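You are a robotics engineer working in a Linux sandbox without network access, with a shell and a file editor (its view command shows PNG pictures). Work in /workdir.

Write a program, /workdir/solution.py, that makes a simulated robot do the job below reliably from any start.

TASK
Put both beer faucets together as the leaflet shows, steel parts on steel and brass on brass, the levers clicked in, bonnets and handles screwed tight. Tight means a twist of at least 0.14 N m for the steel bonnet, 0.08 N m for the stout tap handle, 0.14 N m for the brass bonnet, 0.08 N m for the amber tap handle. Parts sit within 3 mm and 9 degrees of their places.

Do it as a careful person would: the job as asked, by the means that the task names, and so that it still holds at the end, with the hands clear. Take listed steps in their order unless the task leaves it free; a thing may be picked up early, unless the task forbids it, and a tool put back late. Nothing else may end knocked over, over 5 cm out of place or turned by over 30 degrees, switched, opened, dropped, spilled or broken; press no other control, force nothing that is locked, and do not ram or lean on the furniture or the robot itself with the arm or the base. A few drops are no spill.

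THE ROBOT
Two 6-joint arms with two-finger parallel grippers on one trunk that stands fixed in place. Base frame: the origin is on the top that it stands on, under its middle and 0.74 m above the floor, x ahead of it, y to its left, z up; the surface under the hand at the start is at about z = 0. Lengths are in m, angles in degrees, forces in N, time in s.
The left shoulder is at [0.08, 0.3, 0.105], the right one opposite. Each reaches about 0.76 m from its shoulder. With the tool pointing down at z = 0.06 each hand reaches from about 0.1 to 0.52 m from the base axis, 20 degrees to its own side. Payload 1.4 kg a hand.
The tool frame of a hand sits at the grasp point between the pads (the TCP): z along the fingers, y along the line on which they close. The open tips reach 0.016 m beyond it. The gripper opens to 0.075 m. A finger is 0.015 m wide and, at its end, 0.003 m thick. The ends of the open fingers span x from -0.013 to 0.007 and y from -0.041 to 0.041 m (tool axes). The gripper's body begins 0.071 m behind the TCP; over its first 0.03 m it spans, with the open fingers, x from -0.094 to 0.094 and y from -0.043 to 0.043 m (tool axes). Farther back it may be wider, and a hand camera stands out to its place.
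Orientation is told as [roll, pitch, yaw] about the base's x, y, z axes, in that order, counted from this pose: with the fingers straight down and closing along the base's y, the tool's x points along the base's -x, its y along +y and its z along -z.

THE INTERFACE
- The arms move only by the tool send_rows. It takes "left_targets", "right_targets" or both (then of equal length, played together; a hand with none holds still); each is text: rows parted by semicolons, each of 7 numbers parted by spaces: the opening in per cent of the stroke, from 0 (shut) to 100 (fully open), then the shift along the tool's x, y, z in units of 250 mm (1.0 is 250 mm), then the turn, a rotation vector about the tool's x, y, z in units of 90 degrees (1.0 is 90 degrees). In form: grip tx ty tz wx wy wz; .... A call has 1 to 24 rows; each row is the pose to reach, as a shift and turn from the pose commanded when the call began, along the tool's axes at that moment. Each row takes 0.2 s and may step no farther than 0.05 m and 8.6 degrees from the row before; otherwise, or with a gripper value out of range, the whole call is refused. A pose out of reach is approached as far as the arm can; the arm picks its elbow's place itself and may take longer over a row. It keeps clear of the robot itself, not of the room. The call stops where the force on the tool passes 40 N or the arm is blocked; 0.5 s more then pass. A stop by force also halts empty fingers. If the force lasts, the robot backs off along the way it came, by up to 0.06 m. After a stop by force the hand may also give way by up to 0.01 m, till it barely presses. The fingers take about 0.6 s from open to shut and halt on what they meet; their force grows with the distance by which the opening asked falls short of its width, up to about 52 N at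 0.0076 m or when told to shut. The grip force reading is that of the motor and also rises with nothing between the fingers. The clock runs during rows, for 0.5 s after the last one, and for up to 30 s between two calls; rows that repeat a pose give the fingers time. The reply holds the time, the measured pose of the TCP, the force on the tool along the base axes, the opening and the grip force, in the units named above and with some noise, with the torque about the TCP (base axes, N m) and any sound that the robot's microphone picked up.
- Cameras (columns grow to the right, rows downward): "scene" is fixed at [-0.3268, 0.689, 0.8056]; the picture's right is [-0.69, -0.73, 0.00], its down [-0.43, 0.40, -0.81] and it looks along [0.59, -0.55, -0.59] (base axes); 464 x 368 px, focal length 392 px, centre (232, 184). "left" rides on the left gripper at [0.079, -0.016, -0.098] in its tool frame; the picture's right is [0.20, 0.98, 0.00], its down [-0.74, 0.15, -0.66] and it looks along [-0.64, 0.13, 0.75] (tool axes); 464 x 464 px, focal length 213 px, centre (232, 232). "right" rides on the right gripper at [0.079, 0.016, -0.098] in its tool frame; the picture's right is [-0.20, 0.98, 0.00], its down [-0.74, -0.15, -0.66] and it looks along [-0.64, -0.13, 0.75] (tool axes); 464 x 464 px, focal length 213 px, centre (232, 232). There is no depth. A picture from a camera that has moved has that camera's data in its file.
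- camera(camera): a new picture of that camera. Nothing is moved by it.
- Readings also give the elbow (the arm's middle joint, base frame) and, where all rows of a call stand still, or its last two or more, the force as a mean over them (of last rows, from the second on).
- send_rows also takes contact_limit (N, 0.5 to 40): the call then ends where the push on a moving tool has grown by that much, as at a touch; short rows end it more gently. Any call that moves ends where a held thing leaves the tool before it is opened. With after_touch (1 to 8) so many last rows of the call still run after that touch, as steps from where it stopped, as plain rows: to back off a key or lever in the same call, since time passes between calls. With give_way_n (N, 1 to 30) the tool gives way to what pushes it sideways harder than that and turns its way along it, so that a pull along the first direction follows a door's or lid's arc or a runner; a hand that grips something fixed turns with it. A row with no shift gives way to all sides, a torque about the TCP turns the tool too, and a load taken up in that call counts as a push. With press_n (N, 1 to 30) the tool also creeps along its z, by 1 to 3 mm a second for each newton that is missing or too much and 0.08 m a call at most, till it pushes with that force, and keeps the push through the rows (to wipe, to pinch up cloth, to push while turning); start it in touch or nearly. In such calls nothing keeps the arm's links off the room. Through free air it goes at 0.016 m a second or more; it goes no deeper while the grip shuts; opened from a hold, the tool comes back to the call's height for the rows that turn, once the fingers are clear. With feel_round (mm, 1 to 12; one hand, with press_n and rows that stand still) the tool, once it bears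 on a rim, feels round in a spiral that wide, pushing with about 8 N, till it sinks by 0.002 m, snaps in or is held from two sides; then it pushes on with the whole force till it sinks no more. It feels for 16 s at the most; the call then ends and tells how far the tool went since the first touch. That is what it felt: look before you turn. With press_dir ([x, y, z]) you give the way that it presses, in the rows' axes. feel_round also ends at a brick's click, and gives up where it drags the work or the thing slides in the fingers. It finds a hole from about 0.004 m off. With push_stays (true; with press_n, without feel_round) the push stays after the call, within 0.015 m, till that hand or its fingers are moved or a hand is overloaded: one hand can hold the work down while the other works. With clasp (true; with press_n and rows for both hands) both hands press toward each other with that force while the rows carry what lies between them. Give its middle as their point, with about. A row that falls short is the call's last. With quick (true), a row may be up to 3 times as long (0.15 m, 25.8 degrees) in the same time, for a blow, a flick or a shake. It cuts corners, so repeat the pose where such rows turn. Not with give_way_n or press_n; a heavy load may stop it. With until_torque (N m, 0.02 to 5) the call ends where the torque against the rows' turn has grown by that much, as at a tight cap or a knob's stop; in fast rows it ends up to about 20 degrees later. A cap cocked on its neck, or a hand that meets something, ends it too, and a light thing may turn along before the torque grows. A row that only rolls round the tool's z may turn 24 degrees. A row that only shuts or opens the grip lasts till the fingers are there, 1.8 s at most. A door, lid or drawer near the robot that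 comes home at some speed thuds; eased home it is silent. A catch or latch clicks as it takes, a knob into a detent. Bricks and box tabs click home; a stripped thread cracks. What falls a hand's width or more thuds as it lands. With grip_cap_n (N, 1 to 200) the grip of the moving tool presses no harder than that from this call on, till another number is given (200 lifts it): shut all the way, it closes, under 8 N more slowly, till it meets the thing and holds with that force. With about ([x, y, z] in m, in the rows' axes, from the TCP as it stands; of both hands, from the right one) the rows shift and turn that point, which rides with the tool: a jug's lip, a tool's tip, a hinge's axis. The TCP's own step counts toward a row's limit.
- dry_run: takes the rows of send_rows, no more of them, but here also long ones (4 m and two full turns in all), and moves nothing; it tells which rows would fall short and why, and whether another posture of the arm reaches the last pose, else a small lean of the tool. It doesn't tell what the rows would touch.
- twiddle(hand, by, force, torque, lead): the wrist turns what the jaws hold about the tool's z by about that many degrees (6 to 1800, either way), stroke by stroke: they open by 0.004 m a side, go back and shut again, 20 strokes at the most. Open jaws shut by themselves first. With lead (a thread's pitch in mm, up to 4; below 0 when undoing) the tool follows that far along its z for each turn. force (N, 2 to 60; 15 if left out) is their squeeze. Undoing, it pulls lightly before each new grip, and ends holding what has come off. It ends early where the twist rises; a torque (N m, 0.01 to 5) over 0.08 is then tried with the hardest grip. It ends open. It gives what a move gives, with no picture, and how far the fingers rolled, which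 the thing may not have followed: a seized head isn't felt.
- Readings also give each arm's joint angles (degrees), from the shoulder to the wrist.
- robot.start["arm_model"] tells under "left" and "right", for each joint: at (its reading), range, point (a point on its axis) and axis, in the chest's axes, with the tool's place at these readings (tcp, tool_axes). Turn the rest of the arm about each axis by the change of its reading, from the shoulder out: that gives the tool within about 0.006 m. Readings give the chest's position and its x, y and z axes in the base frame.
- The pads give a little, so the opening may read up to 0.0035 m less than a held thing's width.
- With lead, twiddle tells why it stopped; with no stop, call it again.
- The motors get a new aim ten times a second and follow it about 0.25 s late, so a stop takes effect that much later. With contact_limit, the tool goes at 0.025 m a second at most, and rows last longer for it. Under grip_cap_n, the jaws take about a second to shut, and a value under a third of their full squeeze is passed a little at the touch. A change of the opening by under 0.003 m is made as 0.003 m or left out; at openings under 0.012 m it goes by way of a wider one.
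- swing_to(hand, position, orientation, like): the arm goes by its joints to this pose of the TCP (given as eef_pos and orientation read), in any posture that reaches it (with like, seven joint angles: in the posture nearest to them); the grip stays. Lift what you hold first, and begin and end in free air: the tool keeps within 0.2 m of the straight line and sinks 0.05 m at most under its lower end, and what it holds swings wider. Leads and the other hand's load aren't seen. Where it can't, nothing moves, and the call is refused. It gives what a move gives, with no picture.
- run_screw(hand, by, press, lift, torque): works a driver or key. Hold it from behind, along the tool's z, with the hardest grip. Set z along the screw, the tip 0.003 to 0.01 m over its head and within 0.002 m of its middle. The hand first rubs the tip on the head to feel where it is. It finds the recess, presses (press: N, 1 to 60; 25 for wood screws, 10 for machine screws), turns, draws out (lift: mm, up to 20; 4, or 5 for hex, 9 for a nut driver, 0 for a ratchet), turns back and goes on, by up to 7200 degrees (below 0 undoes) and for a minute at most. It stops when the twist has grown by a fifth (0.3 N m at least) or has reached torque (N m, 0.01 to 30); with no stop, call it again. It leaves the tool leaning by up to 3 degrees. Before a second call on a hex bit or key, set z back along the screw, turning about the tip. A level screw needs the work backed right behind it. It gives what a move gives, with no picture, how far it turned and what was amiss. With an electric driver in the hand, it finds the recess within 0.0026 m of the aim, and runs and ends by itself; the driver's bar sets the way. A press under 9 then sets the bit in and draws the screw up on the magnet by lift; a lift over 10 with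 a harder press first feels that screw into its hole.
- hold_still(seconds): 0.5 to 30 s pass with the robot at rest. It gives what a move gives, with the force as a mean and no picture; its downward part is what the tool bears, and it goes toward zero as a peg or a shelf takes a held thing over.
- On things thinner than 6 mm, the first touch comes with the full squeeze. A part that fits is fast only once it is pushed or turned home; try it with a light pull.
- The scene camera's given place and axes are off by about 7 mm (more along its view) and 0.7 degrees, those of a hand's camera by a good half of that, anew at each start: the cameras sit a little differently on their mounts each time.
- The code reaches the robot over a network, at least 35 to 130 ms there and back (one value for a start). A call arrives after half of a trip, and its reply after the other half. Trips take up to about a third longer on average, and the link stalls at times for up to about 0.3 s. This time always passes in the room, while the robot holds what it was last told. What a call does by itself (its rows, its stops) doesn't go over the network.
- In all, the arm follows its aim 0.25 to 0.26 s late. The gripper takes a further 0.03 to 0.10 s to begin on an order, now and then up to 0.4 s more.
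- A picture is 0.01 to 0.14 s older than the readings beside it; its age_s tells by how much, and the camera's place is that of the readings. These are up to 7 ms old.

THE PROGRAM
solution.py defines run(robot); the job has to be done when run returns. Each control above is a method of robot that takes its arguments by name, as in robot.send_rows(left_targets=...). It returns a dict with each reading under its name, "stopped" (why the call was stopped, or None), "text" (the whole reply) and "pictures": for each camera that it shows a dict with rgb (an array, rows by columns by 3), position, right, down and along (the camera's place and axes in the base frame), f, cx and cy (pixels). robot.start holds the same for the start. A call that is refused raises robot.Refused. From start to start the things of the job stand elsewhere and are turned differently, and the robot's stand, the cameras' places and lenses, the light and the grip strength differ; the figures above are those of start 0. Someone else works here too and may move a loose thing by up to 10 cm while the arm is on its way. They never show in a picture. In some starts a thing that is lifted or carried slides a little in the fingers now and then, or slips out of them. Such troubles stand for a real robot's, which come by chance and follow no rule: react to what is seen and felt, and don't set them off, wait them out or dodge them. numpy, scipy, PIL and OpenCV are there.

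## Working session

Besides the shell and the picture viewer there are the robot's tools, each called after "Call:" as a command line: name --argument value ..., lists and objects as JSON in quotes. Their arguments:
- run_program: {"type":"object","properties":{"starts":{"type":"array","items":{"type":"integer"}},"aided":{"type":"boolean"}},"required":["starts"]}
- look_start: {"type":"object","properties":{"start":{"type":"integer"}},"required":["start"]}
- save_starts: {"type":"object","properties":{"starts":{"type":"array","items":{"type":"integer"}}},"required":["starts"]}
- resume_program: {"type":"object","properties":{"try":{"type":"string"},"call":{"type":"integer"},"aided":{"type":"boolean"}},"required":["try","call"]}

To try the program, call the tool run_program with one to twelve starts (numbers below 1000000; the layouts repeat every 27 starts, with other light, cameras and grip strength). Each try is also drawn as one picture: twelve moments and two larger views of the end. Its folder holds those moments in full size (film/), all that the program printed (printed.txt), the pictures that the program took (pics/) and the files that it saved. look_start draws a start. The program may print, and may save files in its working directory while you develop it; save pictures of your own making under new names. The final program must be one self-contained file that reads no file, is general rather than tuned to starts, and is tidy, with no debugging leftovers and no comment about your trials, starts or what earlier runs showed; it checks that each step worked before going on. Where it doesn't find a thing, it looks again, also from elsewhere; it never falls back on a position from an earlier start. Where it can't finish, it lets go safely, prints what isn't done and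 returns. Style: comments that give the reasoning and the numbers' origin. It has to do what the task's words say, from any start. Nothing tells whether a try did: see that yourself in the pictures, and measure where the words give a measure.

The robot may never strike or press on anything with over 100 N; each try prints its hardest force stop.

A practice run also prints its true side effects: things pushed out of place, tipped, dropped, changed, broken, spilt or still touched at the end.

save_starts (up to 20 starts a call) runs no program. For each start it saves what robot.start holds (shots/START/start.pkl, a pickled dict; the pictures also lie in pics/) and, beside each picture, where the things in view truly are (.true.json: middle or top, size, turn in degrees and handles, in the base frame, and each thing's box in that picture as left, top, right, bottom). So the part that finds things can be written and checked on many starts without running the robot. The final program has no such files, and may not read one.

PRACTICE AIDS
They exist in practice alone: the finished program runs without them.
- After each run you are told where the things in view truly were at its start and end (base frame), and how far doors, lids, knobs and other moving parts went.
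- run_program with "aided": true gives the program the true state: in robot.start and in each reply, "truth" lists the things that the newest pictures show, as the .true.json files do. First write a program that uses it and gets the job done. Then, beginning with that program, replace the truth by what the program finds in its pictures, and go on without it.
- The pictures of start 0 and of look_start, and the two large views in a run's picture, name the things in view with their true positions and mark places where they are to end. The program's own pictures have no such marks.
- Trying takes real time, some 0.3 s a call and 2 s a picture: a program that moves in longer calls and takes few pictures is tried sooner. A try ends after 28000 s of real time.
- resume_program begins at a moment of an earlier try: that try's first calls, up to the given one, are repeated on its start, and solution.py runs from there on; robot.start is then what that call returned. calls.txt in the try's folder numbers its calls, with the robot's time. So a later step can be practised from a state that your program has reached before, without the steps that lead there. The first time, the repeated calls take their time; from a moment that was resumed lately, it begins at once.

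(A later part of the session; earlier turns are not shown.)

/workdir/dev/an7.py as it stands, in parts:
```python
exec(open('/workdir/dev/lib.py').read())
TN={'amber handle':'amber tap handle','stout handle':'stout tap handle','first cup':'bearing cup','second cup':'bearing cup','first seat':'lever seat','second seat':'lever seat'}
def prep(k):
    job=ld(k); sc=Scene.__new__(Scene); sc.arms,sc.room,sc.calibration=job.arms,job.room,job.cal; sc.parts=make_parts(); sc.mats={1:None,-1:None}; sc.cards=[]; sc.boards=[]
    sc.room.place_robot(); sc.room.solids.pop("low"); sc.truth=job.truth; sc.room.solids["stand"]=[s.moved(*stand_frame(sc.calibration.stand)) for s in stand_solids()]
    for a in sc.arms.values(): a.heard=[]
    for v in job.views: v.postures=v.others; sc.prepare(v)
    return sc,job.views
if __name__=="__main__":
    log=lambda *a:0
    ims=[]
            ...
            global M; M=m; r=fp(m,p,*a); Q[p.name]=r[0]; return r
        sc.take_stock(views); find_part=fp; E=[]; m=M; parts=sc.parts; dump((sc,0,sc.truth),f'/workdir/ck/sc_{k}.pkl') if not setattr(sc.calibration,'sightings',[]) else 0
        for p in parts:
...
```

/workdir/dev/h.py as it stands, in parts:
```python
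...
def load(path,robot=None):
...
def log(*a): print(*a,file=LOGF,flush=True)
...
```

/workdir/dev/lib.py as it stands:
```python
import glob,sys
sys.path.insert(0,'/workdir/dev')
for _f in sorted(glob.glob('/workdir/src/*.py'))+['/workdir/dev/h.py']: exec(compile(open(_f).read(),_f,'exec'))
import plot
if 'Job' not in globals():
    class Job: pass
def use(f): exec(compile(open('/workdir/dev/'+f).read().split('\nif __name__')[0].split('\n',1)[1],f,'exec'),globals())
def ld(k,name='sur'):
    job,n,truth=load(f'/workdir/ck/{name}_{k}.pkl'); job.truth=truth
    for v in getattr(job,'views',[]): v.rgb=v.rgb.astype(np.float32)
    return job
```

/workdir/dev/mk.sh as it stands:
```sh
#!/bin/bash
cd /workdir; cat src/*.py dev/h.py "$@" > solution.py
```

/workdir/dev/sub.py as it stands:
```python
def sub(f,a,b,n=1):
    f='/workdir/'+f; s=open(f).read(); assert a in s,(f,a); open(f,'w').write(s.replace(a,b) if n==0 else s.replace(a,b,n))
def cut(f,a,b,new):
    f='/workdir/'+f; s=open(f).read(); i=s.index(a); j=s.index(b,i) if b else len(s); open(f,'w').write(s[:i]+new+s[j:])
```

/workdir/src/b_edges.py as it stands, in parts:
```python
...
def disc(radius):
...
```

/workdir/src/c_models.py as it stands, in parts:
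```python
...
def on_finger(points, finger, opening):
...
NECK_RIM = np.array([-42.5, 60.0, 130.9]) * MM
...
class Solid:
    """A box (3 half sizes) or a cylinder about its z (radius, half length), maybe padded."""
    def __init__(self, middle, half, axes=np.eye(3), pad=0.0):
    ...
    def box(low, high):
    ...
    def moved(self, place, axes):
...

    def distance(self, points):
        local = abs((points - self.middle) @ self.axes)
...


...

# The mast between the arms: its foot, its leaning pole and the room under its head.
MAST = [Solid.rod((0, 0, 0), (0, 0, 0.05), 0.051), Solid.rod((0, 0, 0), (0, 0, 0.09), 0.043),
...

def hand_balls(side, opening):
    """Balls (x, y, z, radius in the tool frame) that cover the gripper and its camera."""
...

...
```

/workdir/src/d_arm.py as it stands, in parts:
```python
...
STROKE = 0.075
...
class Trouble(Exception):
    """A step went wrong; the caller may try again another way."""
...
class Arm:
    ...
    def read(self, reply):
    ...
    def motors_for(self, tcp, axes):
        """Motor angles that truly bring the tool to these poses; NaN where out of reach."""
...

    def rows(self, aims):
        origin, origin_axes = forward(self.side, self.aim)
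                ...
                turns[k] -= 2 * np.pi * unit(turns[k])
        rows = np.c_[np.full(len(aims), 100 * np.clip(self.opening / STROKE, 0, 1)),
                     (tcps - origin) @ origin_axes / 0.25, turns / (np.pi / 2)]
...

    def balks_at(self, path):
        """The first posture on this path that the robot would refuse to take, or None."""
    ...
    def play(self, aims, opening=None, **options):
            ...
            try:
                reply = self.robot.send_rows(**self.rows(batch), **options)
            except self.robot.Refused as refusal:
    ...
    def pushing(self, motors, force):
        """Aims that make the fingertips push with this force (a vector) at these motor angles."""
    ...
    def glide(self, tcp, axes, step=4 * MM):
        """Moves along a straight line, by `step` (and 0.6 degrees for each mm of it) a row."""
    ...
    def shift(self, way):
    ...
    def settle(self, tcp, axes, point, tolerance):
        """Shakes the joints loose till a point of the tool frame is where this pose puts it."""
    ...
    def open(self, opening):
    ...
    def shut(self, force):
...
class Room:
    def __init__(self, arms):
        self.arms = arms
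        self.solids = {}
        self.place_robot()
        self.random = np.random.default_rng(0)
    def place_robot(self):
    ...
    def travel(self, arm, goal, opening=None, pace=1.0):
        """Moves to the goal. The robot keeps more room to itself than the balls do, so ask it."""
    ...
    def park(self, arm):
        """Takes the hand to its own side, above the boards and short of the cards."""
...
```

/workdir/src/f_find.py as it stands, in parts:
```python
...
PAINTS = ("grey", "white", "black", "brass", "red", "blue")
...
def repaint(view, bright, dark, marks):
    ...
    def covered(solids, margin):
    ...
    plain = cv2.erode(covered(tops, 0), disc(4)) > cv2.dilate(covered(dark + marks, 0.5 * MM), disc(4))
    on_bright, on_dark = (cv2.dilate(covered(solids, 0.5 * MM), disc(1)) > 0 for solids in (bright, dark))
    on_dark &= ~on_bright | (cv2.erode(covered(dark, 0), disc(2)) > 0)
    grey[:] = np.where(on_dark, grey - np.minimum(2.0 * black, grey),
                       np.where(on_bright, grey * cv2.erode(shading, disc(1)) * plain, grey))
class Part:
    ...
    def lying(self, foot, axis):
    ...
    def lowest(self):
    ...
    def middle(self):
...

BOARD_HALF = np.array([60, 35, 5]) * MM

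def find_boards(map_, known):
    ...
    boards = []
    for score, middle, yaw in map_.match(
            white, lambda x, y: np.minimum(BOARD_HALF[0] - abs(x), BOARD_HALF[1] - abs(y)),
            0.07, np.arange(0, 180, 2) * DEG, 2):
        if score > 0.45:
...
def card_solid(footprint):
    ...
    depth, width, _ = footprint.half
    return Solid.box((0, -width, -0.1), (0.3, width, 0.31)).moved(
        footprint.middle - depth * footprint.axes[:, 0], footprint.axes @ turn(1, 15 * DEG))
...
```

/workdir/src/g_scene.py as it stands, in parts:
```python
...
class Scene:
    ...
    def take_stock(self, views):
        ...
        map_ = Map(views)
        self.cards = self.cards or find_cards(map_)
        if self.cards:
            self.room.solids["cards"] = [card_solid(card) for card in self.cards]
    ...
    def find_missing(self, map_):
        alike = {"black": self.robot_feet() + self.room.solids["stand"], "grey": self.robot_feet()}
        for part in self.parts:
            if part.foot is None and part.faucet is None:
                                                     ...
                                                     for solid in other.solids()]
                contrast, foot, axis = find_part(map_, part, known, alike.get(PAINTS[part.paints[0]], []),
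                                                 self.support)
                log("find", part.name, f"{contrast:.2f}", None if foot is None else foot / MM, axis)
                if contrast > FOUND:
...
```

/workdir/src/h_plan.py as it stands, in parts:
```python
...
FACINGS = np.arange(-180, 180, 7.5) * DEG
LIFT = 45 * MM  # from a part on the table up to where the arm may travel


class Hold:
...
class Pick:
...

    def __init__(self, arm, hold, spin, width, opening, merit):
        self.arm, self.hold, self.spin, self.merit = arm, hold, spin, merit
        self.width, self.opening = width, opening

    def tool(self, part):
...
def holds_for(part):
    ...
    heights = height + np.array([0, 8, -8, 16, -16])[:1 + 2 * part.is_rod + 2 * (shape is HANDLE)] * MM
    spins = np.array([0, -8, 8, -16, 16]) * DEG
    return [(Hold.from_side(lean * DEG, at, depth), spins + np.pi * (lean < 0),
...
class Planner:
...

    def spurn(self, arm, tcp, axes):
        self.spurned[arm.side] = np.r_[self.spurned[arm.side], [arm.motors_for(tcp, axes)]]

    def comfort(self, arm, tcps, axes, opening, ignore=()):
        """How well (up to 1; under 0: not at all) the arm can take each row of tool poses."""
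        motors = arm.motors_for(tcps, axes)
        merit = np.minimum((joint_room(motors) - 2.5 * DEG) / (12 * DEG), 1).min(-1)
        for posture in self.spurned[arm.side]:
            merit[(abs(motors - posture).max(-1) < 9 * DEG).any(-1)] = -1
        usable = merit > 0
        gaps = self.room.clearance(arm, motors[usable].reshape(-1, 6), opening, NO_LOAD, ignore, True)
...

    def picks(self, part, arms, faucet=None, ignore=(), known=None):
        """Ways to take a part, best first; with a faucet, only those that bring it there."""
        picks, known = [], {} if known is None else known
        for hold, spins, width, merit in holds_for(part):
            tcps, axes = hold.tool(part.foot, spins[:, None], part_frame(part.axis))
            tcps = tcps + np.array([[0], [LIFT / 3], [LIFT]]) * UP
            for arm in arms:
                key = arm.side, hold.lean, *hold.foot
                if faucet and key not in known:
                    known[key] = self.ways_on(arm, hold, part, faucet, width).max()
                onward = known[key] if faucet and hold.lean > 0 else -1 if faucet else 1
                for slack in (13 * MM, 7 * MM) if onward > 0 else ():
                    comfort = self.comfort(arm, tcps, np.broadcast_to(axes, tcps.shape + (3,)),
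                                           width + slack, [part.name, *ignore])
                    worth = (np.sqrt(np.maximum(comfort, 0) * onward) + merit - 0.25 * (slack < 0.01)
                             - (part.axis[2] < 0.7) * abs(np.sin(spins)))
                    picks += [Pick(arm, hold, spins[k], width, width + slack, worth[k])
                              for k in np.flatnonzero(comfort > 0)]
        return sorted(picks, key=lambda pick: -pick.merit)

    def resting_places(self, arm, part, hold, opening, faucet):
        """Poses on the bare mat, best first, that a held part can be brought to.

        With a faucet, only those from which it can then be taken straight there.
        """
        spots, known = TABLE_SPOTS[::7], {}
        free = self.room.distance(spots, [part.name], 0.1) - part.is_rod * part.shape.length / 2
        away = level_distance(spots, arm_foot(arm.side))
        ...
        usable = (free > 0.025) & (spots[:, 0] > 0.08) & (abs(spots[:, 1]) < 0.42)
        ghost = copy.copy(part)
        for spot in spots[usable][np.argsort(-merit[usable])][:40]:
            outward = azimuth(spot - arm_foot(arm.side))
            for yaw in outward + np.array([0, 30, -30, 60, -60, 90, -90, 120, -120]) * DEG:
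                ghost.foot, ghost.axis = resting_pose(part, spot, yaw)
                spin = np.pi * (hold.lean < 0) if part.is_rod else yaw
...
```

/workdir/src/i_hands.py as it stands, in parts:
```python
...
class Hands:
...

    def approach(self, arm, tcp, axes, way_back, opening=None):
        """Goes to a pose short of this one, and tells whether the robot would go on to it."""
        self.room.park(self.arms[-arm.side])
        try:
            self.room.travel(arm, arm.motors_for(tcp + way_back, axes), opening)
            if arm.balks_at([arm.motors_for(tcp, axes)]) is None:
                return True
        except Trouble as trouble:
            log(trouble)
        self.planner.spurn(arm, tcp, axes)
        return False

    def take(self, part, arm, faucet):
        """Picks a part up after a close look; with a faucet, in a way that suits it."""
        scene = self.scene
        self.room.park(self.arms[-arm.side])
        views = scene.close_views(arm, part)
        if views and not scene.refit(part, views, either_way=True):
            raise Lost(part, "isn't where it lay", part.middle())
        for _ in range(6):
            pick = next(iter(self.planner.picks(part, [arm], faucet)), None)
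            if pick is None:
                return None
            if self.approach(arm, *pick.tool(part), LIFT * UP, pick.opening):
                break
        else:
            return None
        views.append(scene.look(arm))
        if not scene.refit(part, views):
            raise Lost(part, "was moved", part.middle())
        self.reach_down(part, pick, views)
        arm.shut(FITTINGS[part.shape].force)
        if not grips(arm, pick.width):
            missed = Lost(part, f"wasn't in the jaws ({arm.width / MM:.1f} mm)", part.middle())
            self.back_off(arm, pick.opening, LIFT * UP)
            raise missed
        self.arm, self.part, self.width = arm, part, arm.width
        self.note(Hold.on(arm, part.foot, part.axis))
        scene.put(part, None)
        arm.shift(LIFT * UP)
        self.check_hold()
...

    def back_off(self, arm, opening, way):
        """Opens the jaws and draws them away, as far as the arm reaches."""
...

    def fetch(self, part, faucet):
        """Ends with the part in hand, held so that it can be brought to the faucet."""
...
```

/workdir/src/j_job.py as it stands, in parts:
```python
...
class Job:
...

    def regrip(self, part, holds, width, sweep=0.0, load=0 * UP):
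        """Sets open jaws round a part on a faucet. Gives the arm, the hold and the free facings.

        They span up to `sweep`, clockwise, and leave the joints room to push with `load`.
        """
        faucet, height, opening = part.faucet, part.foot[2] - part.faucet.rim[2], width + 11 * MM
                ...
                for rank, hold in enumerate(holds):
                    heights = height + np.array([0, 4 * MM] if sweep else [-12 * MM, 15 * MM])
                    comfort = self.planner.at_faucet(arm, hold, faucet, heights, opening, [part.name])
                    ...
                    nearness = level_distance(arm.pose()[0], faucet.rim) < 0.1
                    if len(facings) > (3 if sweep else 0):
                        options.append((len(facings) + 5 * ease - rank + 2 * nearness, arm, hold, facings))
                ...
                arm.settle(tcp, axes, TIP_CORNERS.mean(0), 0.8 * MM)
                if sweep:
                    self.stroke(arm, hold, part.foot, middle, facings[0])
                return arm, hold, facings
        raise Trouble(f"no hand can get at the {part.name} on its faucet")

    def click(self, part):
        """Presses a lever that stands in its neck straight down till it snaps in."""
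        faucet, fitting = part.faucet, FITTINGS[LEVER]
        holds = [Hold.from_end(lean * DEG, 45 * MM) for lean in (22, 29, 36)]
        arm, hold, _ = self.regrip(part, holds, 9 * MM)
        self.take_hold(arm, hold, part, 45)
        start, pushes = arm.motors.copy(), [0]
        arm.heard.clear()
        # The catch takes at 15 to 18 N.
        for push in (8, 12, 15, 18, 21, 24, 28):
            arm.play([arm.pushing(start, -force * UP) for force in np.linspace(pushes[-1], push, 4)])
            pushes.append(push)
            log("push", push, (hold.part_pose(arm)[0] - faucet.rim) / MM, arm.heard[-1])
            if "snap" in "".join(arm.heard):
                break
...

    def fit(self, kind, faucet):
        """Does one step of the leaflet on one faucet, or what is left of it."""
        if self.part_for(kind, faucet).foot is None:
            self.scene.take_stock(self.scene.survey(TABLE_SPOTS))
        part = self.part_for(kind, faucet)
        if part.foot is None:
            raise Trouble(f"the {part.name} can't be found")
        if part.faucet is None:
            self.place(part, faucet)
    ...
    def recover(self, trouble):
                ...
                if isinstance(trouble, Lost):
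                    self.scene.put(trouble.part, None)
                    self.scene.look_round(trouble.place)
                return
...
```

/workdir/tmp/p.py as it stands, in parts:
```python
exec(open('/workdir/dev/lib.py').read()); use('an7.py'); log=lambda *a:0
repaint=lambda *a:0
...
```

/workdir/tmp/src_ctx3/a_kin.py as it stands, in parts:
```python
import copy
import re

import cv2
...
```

```bash
cd /workdir; cat > tmp/e.py <<'E'
import sys; sys.path.insert(0,'/workdir/dev')
from sub import *
cut('src/c_models.py','# The mast between','def hand_balls','''ARM_PLATE, ARM_PLATE_HALF = np.array([57, 300, 0]) * MM, np.array([34.5, 99, 3]) * MM


def robot_solids():
    """What doesn't move of the robot."""
    # The mast between the arms: its foot, its leaning pole and the room under its head.
    solids = [Solid.rod((0, 0, 0), (0, 0, 0.05), 0.051), Solid.rod((0, 0, 0), (0, 0, 0.09), 0.043),
              Solid.rod((0, 0, 0.07), (-0.2, 0, 0.55), 0.033),
              Solid.rod((0, 0, 0.07), (-0.1, 0, 0.65), 0.033)]
    for side in (-1, 1):
        # An arm's plate, its base motor and the room that its shoulder sweeps.
        foot = arm_foot(side) * [1, 1, 0]
        solids += [Solid(ARM_PLATE * [1, side, 1], ARM_PLATE_HALF), Solid.rod(foot, foot + 0.07 * UP, 0.039),
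                   Solid.rod(foot + 0.06 * UP, foot + 0.14 * UP, 0.06)]
    return solids


''')
cut('src/d_arm.py','        self.solids = {}\n','    def distance(','''        self.solids = {"robot": robot_solids()}
        self.random = np.random.default_rng(0)

''')
sub('src/g_scene.py','            room.place_robot()\n','')
sub('src/f_find.py','''BOARD_HALF = np''','''def rectangle(half):
    return lambda x, y: np.minimum(half[0] - abs(x), half[1] - abs(y))


def find_robot(map_):
    """The place and axes of the robot's fixed parts, from the dark plates under its arms.

    The calibrated frame hangs on the joints, and lies up to a centimetre off those plates.
    """
    paints, seen = map_.level(2 * MM)
    black = np.where(seen < 0.01, np.nan, paints[..., PAINTS.index("black")] / 255)
    plates = []
    for expected in ARM_PLATE * [[1, 1, 1], [1, -1, 1]]:
        near = (abs(map_.points - expected) < ARM_PLATE_HALF + 25 * MM).all(-1)
        (score, middle, _), = map_.match(np.where(near, black, 0), rectangle(ARM_PLATE_HALF), 0.11,
                                         np.arange(-3, 4) * DEG, 1)
        plates.append(middle if score > 0.2 else expected)
    axes = turn(2, azimuth(plates[0] - plates[1]) - np.pi / 2)
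    return np.mean(plates, 0) - ARM_PLATE[0] * axes[:, 0], axes


BOARD_HALF = np''')
sub('src/f_find.py','''map_.match(
            white, lambda x, y: np.minimum(BOARD_HALF[0] - abs(x), BOARD_HALF[1] - abs(y)),
            0.07, np.arange(0, 180, 2) * DEG, 2):''','''map_.match(white, rectangle(BOARD_HALF), 0.07,
                                         np.arange(0, 180, 2) * DEG, 2):''')
sub('src/f_find.py','Solid.box((0, -width, -0.1)','Solid.box((0, -width, 0)')
sub('src/g_scene.py','''        self.cards = self.cards or find_cards(map_)
''','''        place, axes = find_robot(map_)
        log("robot", place / MM, azimuth(axes[:, 0]) / DEG)
        self.room.solids["robot"] = [solid.moved(place, axes) for solid in robot_solids()]
        self.cards = self.cards or find_cards(map_)
''')
sub('src/g_scene.py','''        alike = {"black": self.robot_feet() + self.room.solids["stand"], "grey": self.robot_feet()}
''','''        dark = self.robot_feet() + self.room.solids["stand"]
''')
sub('src/g_scene.py','''                contrast, foot, axis = find_part(map_, part, known, alike.get(PAINTS[part.paints[0]], []),
                                                 self.support)
''','''                alike = dark if PAINTS.index("black") in part.paints else []
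                contrast, foot, axis = find_part(map_, part, known, alike, self.support)
''')
sub('src/f_find.py','''    on_bright, on_dark = (cv2.dilate(covered(solids, 0.5 * MM), disc(1)) > 0 for solids in (bright, dark))
    on_dark &= ~on_bright | (cv2.erode(covered(dark, 0), disc(2)) > 0)
''','''    on_bright = cv2.dilate(covered(bright, 0.5 * MM), disc(1)) > 0
    on_dark = np.where(on_bright, cv2.erode(covered(dark, 0), disc(2)), covered(dark, 5 * MM)) > 0
''')
# planner
sub('src/h_plan.py','''    def __init__(self, arm, hold, spin, width, opening, merit):
        self.arm, self.hold, self.spin, self.merit = arm, hold, spin, merit
        self.width, self.opening = width, opening
''','''    def __init__(self, arm, hold, spin, width, opening, way_out, merit):
        self.arm, self.hold, self.spin, self.merit = arm, hold, spin, merit
        self.width, self.opening, self.way_out = width, opening, way_out
''')
sub('src/h_plan.py','''LIFT = 45 * MM  # from a part on the table up to where the arm may travel
''','''LIFT = 45 * MM  # from a part on the table up to where the arm may travel
RAISE = 15 * MM  # so much of that way is straight up in any case
''')
cut('src/h_plan.py','    def spurn(','    def comfort','''    def spurn(self, arm, tcp, axes):
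        self.spurned[arm.side] = np.r_[self.spurned[arm.side], [arm.motors_for(tcp, axes)]]

    def is_spurned(self, arm, motors):
        return (abs(motors[..., None, :] - self.spurned[arm.side]).max(-1) < 4 * DEG).any(-1)

''')
sub('src/h_plan.py','''        for posture in self.spurned[arm.side]:
            merit[(abs(motors - posture).max(-1) < 9 * DEG).any(-1)] = -1
''','''        merit[self.is_spurned(arm, motors).any(-1)] = -1
''')
cut('src/h_plan.py','    def picks(','    def resting_places','''    def picks(self, part, arms, faucet=None, ignore=(), known=None):
        """Ways to take a part, best first; with a faucet, only those that bring it there."""
        picks, known = [], {} if known is None else known
        for (hold, spins, width, merit), arm in itertools.product(holds_for(part), arms):
            key = arm.side, hold.lean, *hold.foot
            if faucet and key not in known:
                known[key] = self.ways_on(arm, hold, part, faucet, width).max() if hold.lean > 0 else -1
            onward = known[key] if faucet else 1
            if onward <= 0:
                continue
            outward = (part.middle() - arm_foot(arm.side)) * [1, 1, 0]
            # Close to its own foot the hand has no room straight up; far out it sees poorly.
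            way_out = LIFT * (UP + unit(outward) * (np.linalg.norm(outward) < 0.15))
            merit -= max(np.linalg.norm(outward) - 0.35, 0) * 2
            tcps, axes = hold.tool(part.foot, spins[:, None], part_frame(part.axis))
            for slack, way, cost in ((13 * MM, way_out, 0), (7 * MM, way_out, 0.25),
                                     (10 * MM, 1.5 * RAISE * UP, 0.35)):
                path = tcps + np.array([0 * UP, RAISE * UP, way])
                comfort = self.comfort(arm, path, np.broadcast_to(axes, path.shape + (3,)),
                                       width + slack, [part.name, *ignore])
                worth = (np.sqrt(np.maximum(comfort, 0) * onward) + merit - cost
                         - (part.axis[2] < 0.7) * abs(np.sin(spins)))
                picks += [Pick(arm, hold, spins[k], width, width + slack, way, worth[k])
                          for k in np.flatnonzero(comfort > 0)]
        return sorted(picks, key=lambda pick: -pick.merit)

''')
sub('src/a_kin.py','import copy\n','import copy\nimport itertools\n')
sub('src/h_plan.py','''        ghost = copy.copy(part)
''','')
sub('src/h_plan.py','ghost.foot, ghost.axis = resting_pose(part, spot, yaw)','ghost = part.lying(*resting_pose(part, spot, yaw))')
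sub('src/h_plan.py','spins = np.array([0, -8, 8, -16, 16]) * DEG','spins = np.array([0, -8, 8, -16, 16, -24, 24]) * DEG')
# hands
cut('src/i_hands.py','    def approach(','    def back_off','''    def approach(self, arm, tcp, axes, way_back, opening=None):
        """Goes to a pose short of this one, and tells whether the robot would go on to it."""
        self.room.park(self.arms[-arm.side])
        short, goal = arm.motors_for(np.array([tcp + way_back, tcp]), np.array([axes] * 2))
        try:
            refused = arm.balks_at([short, goal], opening)
            if refused is None or abs(refused - goal).max() > abs(short - goal).max():
                self.room.travel(arm, short, opening)
                if arm.balks_at([goal]) is None:
                    return True
        except Trouble as trouble:
            log(trouble)
        log("spurned", goal / DEG)
        self.planner.spurn(arm, tcp, axes)
        return False

    def inspect(self, arm, part):
        """Takes a close look at a part, which has to bear it out. Gives the views."""
        self.room.park(self.arms[-arm.side])
        views = self.scene.close_views(arm, part)
        if views and not self.scene.refit(part, views, either_way=True):
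            raise Lost(part, "isn't where it was seen", part.middle())
        return views

    def take(self, part, arm, faucet):
        """Picks a part up; with a faucet, in a way that suits it. Tells whether there was one."""
        scene = self.scene
        views = self.inspect(arm, part)
        untried = (pick for pick in self.planner.picks(part, [arm], faucet)
                   if not self.planner.is_spurned(arm, arm.motors_for(*pick.tool(part))))
        for pick in itertools.islice(untried, 40):
            if self.approach(arm, *pick.tool(part), pick.way_out, pick.opening):
                break
        else:
            return False
        views.append(scene.look(arm))
        if not scene.refit(part, views):
            raise Lost(part, "was moved", part.middle())
        self.reach_down(part, pick, views)
        arm.shut(FITTINGS[part.shape].force)
        if not grips(arm, pick.width):
            missed = Lost(part, f"wasn't in the jaws ({arm.width / MM:.1f} mm)", part.middle())
            self.planner.spurn(arm, *pick.tool(part))
            self.back_off(arm, pick.opening, RAISE * UP)
            self.back_off(arm, pick.opening, pick.way_out - RAISE * UP)
            raise missed
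        self.arm, self.part, self.width = arm, part, arm.width
        self.note(Hold.on(arm, part.foot, part.axis))
        scene.put(part, None)
        arm.shift(RAISE * UP)
        arm.shift(pick.way_out - RAISE * UP)
        self.check_hold()
        return True

    def reach_down(self, part, pick, views):
        """Brings the open jaws round a part. The table, where it is felt, corrects its height."""
        arm, scene = pick.arm, self.scene
        tcp, axes = pick.tool(part)
        arm.glide(tcp + RAISE * UP, axes, 6 * MM)
        arm.settle(tcp + RAISE * UP, axes, TIP_CORNERS.mean(0), 1.5 * MM)
        tips = np.concatenate([on_finger(TIP_CORNERS, finger, pick.opening) for finger in (-1, 1)])
        under = tcp + tips @ axes.T
        ground = scene.support(part.middle())
        level = (self.room.distance(under * [1, 1, 0] + (ground + 5 * MM) * UP, [part.name]).min() > 4 * MM
                 and all(abs(scene.support(point) - ground) < 1 * MM for point in under))
        if level and part.lowest() < ground + 3.5 * MM:
            arm.glide(tcp - (under[:, 2].min() - part.lowest() + 4.5 * MM) * UP, axes, 2.5 * MM)
            now, now_axes = arm.pose()
            felt = (now + tips @ now_axes.T)[:, 2].min()
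            log(f"felt {felt / MM:.1f} seen {part.lowest() / MM:.1f}")
            if felt > part.lowest() + 4.5 * MM:
                self.planner.spurn(arm, tcp, axes)
                self.back_off(arm, pick.opening, pick.way_out)
                raise Lost(part, "has something in the way beside it", part.middle())
            scene.put(part, part.foot + (felt - part.lowest()) * UP, part.axis)
            if not part.is_rod:
                scene.refit(part, views, (3, 2, 1.5), felt)
            tcp, axes = pick.tool(part)
        arm.glide(tcp, axes, 2.5 * MM)
        arm.settle(tcp, axes, TIP_CORNERS.mean(0), 0.7 * MM)

''')
cut('src/i_hands.py','    def fetch(',None,'''    def move_aside(self, part):
        """Takes a part out of another's way; tells whether a hand could get at it."""
        for pick in self.planner.picks(part, self.arms.values())[:1]:
            if self.take(part, pick.arm, None):
                self.set_aside()
                return True
        return False

    def make_room(self, part):
        """Sees to it that a part can be taken: by a closer look, or by moving a neighbour."""
        arms, planner = self.arms.values(), self.planner
        self.inspect(min(arms, key=lambda arm: level_distance(arm_foot(arm.side), part.foot)), part)
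        if planner.picks(part, arms):
            return
        near = [other for other in self.scene.loose_parts()
                if other is not part and level_distance(other.middle(), part.middle()) < 0.13]
        near.sort(key=lambda other: (not planner.picks(part, arms, ignore=[other.name]),
                                     min(solid.distance(part.middle()) for solid in other.solids())))
        if not (planner.picks(part, arms, ignore=[other.name for other in near])
                and any(self.move_aside(other) for other in near)):
            raise Lost(part, "is where no hand can get at it", part.middle())

    def fetch(self, part, faucet):
        """Ends with the part in hand, held so that it can be brought to the faucet."""
        for _ in range(6):
            onward = faucet
            picks = self.planner.picks(part, self.arms.values(), faucet)
            if not picks or picks[0].merit < 0.15:
                aside = self.planner.picks(part, self.arms.values())
                if aside and (not picks or aside[0].merit > picks[0].merit + 0.25):
                    picks, onward = aside, None
            log(part.name, *[f"{pick.arm.name} lean {pick.hold.lean / DEG:.0f} merit {pick.merit:.2f}" for pick in picks[:1]], "" if onward else "aside")
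            if not picks:
                self.make_room(part)
            elif self.take(part, picks[0].arm, onward):
                if onward:
                    return
                self.set_aside(faucet)
        raise Trouble(f"the {part.name} can't be taken in a way that suits its faucet")
''')
sub('src/d_arm.py','    def rows(self, aims):','    def rows(self, aims, opening):')
sub('src/d_arm.py','100 * np.clip(self.opening / STROKE','100 * np.clip(opening / STROKE')
sub('src/d_arm.py','def balks_at(self, path):','def balks_at(self, path, opening=None):')
sub('src/d_arm.py','''        try:
            row = re.search(r"fall short: row (\\d+)", self.robot.dry_run(**self.rows(aims))["text"])
''','''        try:
            rows = self.rows(aims, self.opening if opening is None else opening)
            row = re.search(r"fall short: row (\\d+)", self.robot.dry_run(**rows)["text"])
''')
sub('src/d_arm.py','**self.rows(batch), **options','**self.rows(batch, self.opening), **options')
# job
cut('src/j_job.py','    def click(','        arm.heard.clear()','''    def click(self, part):
        """Stands a lever upright in its neck, and presses it straight down till it snaps in."""
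        faucet, fitting = part.faucet, FITTINGS[LEVER]
        # It may have toppled by 25 degrees, its top by 20 mm; the jaws right it one way at a time.
        holds = [Hold.from_end(lean * DEG, 32 * MM) for lean in (22, 29, 36)]
        arm, hold, facings = self.regrip(part, holds, 45 * MM, 90 * DEG, [0, 0, -28], 12 * MM)
        opening = arm.opening
        arm.shut(10)
        arm.open(opening)
        self.stroke(arm, hold, part.foot, facings[0], facings[-1])
        arm.settle(*hold.tool(part.foot, facings[-1]), TIP_CORNERS.mean(0), 0.8 * MM)
        self.take_hold(arm, hold, part, 45)
        start, pushes = arm.motors.copy(), [0]
''')
sub('src/j_job.py','def regrip(self, part, holds, width, sweep=0.0, load=0 * UP):','def regrip(self, part, holds, width, sweep, load=0 * UP, sink=0.0):')
sub('src/j_job.py','''        They span up to `sweep`, clockwise, and leave the joints room to push with `load`.
''','''        They span up to `sweep`, clockwise, and leave room to push with `load` and to `sink`.
''')
sub('src/j_job.py','np.array([0, 4 * MM] if sweep else [-12 * MM, 15 * MM])','np.array([-sink, 4 * MM])')
sub('src/j_job.py','if len(facings) > (3 if sweep else 0):','if len(facings) > 3:')
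sub('src/j_job.py','''                if sweep:
                    self.stroke(arm, hold, part.foot, middle, facings[0])
''','''                self.stroke(arm, hold, part.foot, middle, facings[0])
''')
sub('src/j_job.py','''        if self.part_for(kind, faucet).foot is None:
            self.scene.take_stock(self.scene.survey(TABLE_SPOTS))
        part = self.part_for(kind, faucet)
        if part.foot is None:
            raise Trouble(f"the {part.name} can't be found")
''','''        part = self.search(kind, faucet)
''')
sub('src/j_job.py','''    def fit(self, kind''','''    def search(self, kind, faucet):
        """The part for this step. If it isn't known where, looks again, also under the rods."""
        scene = self.scene
        if self.part_for(kind, faucet).foot is None:
            scene.take_stock(scene.survey(TABLE_SPOTS))
        # A rod that lies on another part is raised by it.
        for rod in sorted((part for part in scene.loose_parts() if part.is_rod),
                          key=lambda rod: rod.shape.radius + scene.support(rod.middle()) - rod.middle()[2]):
            if self.part_for(kind, faucet).foot is None and rod.foot is not None:
                place = rod.middle()
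                if self.hands.move_aside(rod):
                    scene.look_round(place)
        part = self.part_for(kind, faucet)
        if part.foot is None:
            raise Trouble(f"the {part.name} can't be found")
        return part

    def fit(self, kind''')
sub('src/j_job.py','''                    self.scene.put(trouble.part, None)
''','''                    self.scene.put(trouble.part, None)
''')
sub('src/i_hands.py','''            raise Lost(part, "isn't where it was seen", part.middle())
''','''            part.doubts.append(part.middle())
            raise Lost(part, "isn't where it was seen", part.middle())
''')
sub('src/i_hands.py','''            raise Lost(part, "is where no hand can get at it", part.middle())
''','''            part.doubts.append(part.middle())
            raise Lost(part, "is where no hand can get at it", part.middle())
''')
E
python tmp/e.py; sed -i 's/sc.room.place_robot(); /sc.room.solids["robot"]=robot_solids(); /; s/log=lambda \*a:0/log=lambda *a:a[0]=="robot" and print(*a)/; s/print(.==.,k,len/print("==",k,"gauge",rig(X,np.zeros(3))\/MM,X[5]\/DEG,len/' dev/an7.py;  (python dev/an7.py 0 1 2 3 5 6 > tmp/a.txt 2>&1 & python dev/an7.py 8 9 10 11 12 13 > tmp/b.txt 2>&1; wait); cat tmp/a.txt tmp/b.txt
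```

```text
robot [6.9 0.4 0. ] -0.24857015205958838
== 0 gauge [ 3.18  0.59 -0.21] -0.3153384738557469 2 6 57s q [0.71 0.23 0.58 0.59 0.64 0.65 0.64 0.65 0.64 0.61 0.55 0.87]
   stout handle MISSING None
robot [1.05 3.28 0.  ] 0.12401664509761347
== 1 gauge [-3.11  3.02 -0.8 ] 0.18866013553879346 2 6 58s q [0.74 0.37 0.56 0.76 0.55 0.69 0.52 0.73 0.8  0.65 0.57 0.87]
robot [-2.2   2.35  0.  ] -0.24803212815649597
== 2 gauge [-6.21  2.22  0.8 ] -0.30800944944456043 2 6 59s q [0.74 0.54 0.54 0.76 0.64 0.69 0.57 0.86 0.55 0.62 0.52 0.82]
robot [ 0.4 -0.9  0. ] -0.24857015205958838
== 3 gauge [-3.08  0.09  0.41] -0.24076131167198217 2 6 61s q [0.67 0.45 0.66 0.75 0.52 0.62 0.17 0.87 0.83 0.6  0.56 0.82]
   second cup MISSING None
robot [6.25 0.77 0.  ] -0.621404913235914
== 5 gauge [2.8  0.89 0.36] -0.7026237768950689 2 6 62s q [0.76 0.52 0.5  0.68 0.62 0.63 0.62 0.82 0.73 0.53 0.51 0.87]
robot [1.07 3.06 0.  ] -1.6152880484746508
== 6 gauge [-2.78  3.32 -0.97] -1.5891984980767004 3 6 60s q [0.9  0.58 0.49 0.84 0.53 0.71 0.58 0.7  0.79 0.58 0.5  0.88]
robot [-0.25 -0.22  0.  ] 0.37285230411259807
== 8 gauge [-3.66 -0.53  0.37] 0.37076189977579815 2 6 55s q [0.73 0.53 0.57 0.79 0.58 0.59 0.58 0.79 0.49 0.57 0.55 0.81]
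robot [-1.54 -1.37  0.  ] 0.8718250052123558
== 9 gauge [-5.88 -1.4   0.3 ] 0.8856430981459616 2 6 54s q [0.77 0.57 0.56 0.75 0.63 0.64 0.61 0.81 0.78 0.61 0.38 0.86]
robot [-3.49  0.46  0.  ] 0.9941870555067917
== 10 gauge [-7.61 -0.07  0.68] 1.051570915829827 2 6 59s q [0.81 0.39 0.6  0.79 0.45 0.64 0.49 0.69 0.77 0.51 0.36 0.88]
robot [-2.19 -3.16  0.  ] -1.2453642667683502
== 11 gauge [-6.28 -3.18 -0.13] -1.117703983477911 2 6 62s q [0.9  0.52 0.67 0.81 0.55 0.62 0.59 0.78 0.76 0.51 0.5  0.8 ]
  steel collar  [-0.8 -2.3  2.3] tilt 0.0 [192. 220.   9.]
robot [6.9  0.96 0.  ] 0.4971309475783507
== 12 gauge [3.29 0.6  0.98] 0.548021736355188 2 6 59s q [0.71 0.46 0.58 0.49 0.5  0.66 0.62 0.87 0.8  0.57 0.53 0.87]
robot [-4.14 -2.02  0.  ] 0.8699341356290451
== 13 gauge [-7.38 -1.75  0.95] 0.801871589128542 2 6 61s q [0.83 0.42 0.54 0.7  0.49 0.65 0.59 0.82 0.74 0.59 0.53 0.69]
  brass lever   [ 0.   0.7 -2.4] tilt 0.1 [118.  26.   5.]
```

```bash
cd /workdir; cat > tmp/e.py <<'E'
import sys; sys.path.insert(0,'/workdir/dev')
from sub import *
sub('src/c_models.py','ARM_PLATE, ARM_PLATE_HALF = np.array([57, 300, 0]) * MM, np.array([34.5, 99, 3]) * MM','ARM_PLATE, ARM_PLATE_HALF = arm_foot(1) * [1, 1, 0], np.array([34.5, 99, 3]) * MM')
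sub('src/c_models.py','''        foot = arm_foot(side) * [1, 1, 0]
        solids += [Solid(ARM_PLATE * [1, side, 1], ARM_PLATE_HALF), Solid''','''        foot = ARM_PLATE * [1, side, 1]
        solids += [Solid(foot, ARM_PLATE_HALF), Solid''')
E
python tmp/e.py; cat > dev/an11.py <<'E'
exec(open('/workdir/dev/lib.py').read())
d=lambda p:'%s lean %.0f op %.0f way %.0f merit %.2f'%(p.arm.name,p.hold.lean/DEG,(p.opening-p.width)/MM,np.linalg.norm(p.way_out)/MM,p.merit)
def walk(sc,tag,only=None):
    pl=Planner(sc); p,A=stand_frame(sc.calibration.stand)
    F=[Faucet(m,b,p+A@(NECK_RIM*[1,s,1])) for m,b,s in(('steel','stout',1),('brass','amber',-1))]; P={p.name:p for p in sc.parts}; print('==',tag,sc.calibration.stand/[MM,MM,DEG],flush=True)
    for kind in('seat','lever','cup','bonnet','collar','handle'):
        for i,f in enumerate(F):
            part=P[(('first','second')[i] if kind in('seat','cup') else f.beer if kind=='handle' else f.metal)+' '+kind]
            if part.foot is None: continue
            if kind in('seat','cup'):
                c=[p for p in sc.loose_parts() if kind in p.name]; part=min(c,key=lambda p:level_distance(p.foot,f.rim))
            t0=time.time(); L=pl.picks(part,sc.arms.values(),f); s='%-13s %s '%(part.name,(part.middle()/MM).round()[:2])
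            if L and L[0].merit>0.15:
                if L[0].merit<0.35: print(s,d(L[0]))
            else:
                L2=pl.picks(part,sc.arms.values()); r=next(pl.resting_places(L2[0].arm,part,L2[0].hold,L2[0].opening,f),None) if L2 else None
                print(s,d(L[0]) if L else '','STAGE',d(L2[0]) if L2 else 'NO PICK',None if r is None else (r[0]/MM).round(),'%.1fs'%(time.time()-t0),flush=True)
                if not L2: print('    ignoring loose:',[d(x) for x in pl.picks(part,sc.arms.values(),ignore=[p.name for p in sc.loose_parts()])[:1]])
            sc.put(part,f.at(FITTINGS[part.shape].home)); part.faucet=f
            if kind=='lever':
                out=[]
                for a in sc.arms.values():
                    for l in (22,29,36):
                        h=Hold.from_end(l*DEG,32*MM); c=pl.at_faucet(a,h,f,[-24.5*MM,-8.5*MM],56*MM,[part.name]); c[joint_room(a.pushing(a.motors_for(*h.tool(f.at(-12.5*MM),FACINGS)),turn(2,FACINGS)@[0,0,-28]))<3*DEG]=-1
                        out.append(len(best_run(c,90*DEG)[0]))
                if max(out)<13: print('   click runs',f.metal,out)
if __name__=='__main__':
  for k in sys.argv[1:]:
    sc,_,truth=load(f'/workdir/ck/sc_{k}.pkl')
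    for s in sc.room.solids['robot']: s.middle=s.middle-[0.003,0,0] if len(s.half)==2 else s.middle
    walk(sc,k)
E
(python dev/an11.py 0 1 2 3 5 6 > tmp/a.txt 2>&1 & python dev/an11.py 8 9 10 11 12 13 > tmp/b.txt 2>&1; wait); cat tmp/a.txt tmp/b.txt
```

```text
== 0 [281.72  49.23  -0.32]
brass bonnet  [398. 179.]  left lean 36 op 13 way 45 merit 0.01 STAGE left lean 0 op 13 way 45 merit 0.46 [275. 390.   0.] 0.7s
== 1 [275.13 -46.16   0.15]
steel lever   [421.  23.]   STAGE left lean -115 op 13 way 45 merit -0.43 [271. 360.   9.] 1.5s
amber handle  [ 329. -220.]   STAGE right lean -77 op 13 way 45 merit 0.73 [ 210. -367.    9.] 1.8s
== 2 [271.8   50.99  -0.23]
steel lever   [229. -92.]   STAGE right lean 115 op 13 way 45 merit 0.34 [ 262. -392.    9.] 1.4s
brass lever   [170. 227.]  left lean 102 op 10 way 22 merit -0.37 STAGE left lean 115 op 13 way 64 merit 0.57 [219. 285.   9.] 1.5s
== 3 [274.76 -51.04  -0.19]
first seat    [ 406. -132.]  right lean 36 op 7 way 45 merit -0.14 STAGE right lean 0 op 13 way 45 merit 0.65 [ 275. -240.    0.] 0.8s
first cup     [ 103. -219.]  left lean 36 op 13 way 45 merit -0.34 STAGE right lean -12 op 13 way 64 merit 0.47 [ 275. -240.    0.] 1.0s
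stout handle  [331. 131.]  right lean 64 op 10 way 22 merit -0.64 STAGE left lean 115 op 13 way 45 merit -0.30 [227. 370.   9.] 2.9s
== 5 [230.57  -1.98  -0.61]
second cup    [ 112. -232.]   STAGE right lean -22 op 13 way 64 merit 0.44 [ 335. -375.    0.] 1.4s
steel bonnet  [ 169. -287.]   STAGE right lean 0 op 13 way 64 merit 0.72 [ 335. -375.    0.] 0.8s
brass bonnet  [152. 267.]   STAGE left lean -12 op 13 way 64 merit 0.57 [275. 390.   0.] 1.0s
amber handle  [ 268. -388.]  right lean 64 op 13 way 45 merit 0.20
== 6 [274.3  -54.27  -1.6 ]
brass lever   [340. 326.]  left lean 64 op 13 way 45 merit -0.23 STAGE left lean -64 op 13 way 45 merit 0.98 [287. 362.   9.] 1.0s
stout handle  [177. 166.]  right lean 90 op 13 way 45 merit 0.34
amber handle  [ 332. -226.]   STAGE right lean -64 op 13 way 45 merit 0.65 [ 180. -408.    9.] 2.2s
== 8 [274.68 -48.71   0.31]
steel lever   [ 435. -273.]   STAGE right lean -64 op 13 way 45 merit 0.83 [ 165. -428.    9.] 0.8s
brass lever   [270. 201.]  right lean 81 op 13 way 45 merit -0.35 STAGE left lean -64 op 13 way 45 merit 0.99 [287. 362.   9.] 1.1s
stout handle  [408.  95.]  right lean 64 op 13 way 45 merit -0.03 STAGE left lean -77 op 13 way 45 merit 0.83 [295. 342.   9.] 2.2s
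amber handle  [ 334. -397.]   STAGE right lean -64 op 13 way 45 merit 1.00 [ 237. -381.    9.] 1.7s
== 9 [273.79 -96.45   0.93]
brass lever   [347. 268.]  right lean 81 op 10 way 22 merit -0.77 STAGE left lean -64 op 13 way 45 merit 1.00 [287. 362.   9.] 1.1s
second cup    [ 277. -279.]   STAGE NO PICK None 0.7s
    ignoring loose: ['right lean 22 op 13 way 45 merit 1.00']
brass collar  [ 164. -274.]  right lean 12 op 13 way 64 merit 0.05 STAGE right lean 0 op 13 way 64 merit 0.72 [ 95. -45.   0.] 1.0s
== 10 [220.94   4.54   1.12]
steel lever   [  78. -132.]   STAGE left lean 115 op 13 way 45 merit 0.58 [355. 269.   9.] 1.7s
stout handle  [214. 278.]   STAGE left lean -102 op 13 way 45 merit 0.35 [393.  22.   9.] 2.0s
amber handle  [ 327. -137.]   STAGE right lean -64 op 13 way 45 merit 0.64 [ 268. -452.    9.] 2.4s
== 11 [270.73 -58.47  -1.25]
brass bonnet  [406.  52.]  left lean 36 op 13 way 45 merit 0.02 STAGE left lean 12 op 13 way 45 merit 0.64 [275. 390.   0.] 1.0s
brass collar  [ 106. -367.]   STAGE right lean -22 op 13 way 64 merit 0.44 [ 260. -390.    0.] 0.7s
amber handle  [412. -38.]  right lean 72 op 10 way 22 merit -0.25 STAGE right lean 72 op 10 way 22 merit -0.25 [ 145. -372.    9.] 2.2s
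== 12 [281.8    2.94   0.56]
== 13 [270.67  52.61   0.75]
steel lever   [385. -83.]  right lean 81 op 13 way 45 merit -0.04 STAGE right lean -64 op 13 way 45 merit 0.71 [ 277. -433.    9.] 1.4s
first cup     [ 127. -250.]   STAGE right lean -22 op 13 way 64 merit 0.44 [ 305. -360.    0.] 0.9s
```

```bash
cd /workdir
dev/mk.sh dev/r1.py; python -m pyflakes solution.py 2>/dev/null | head
```

```text
(no output)
```

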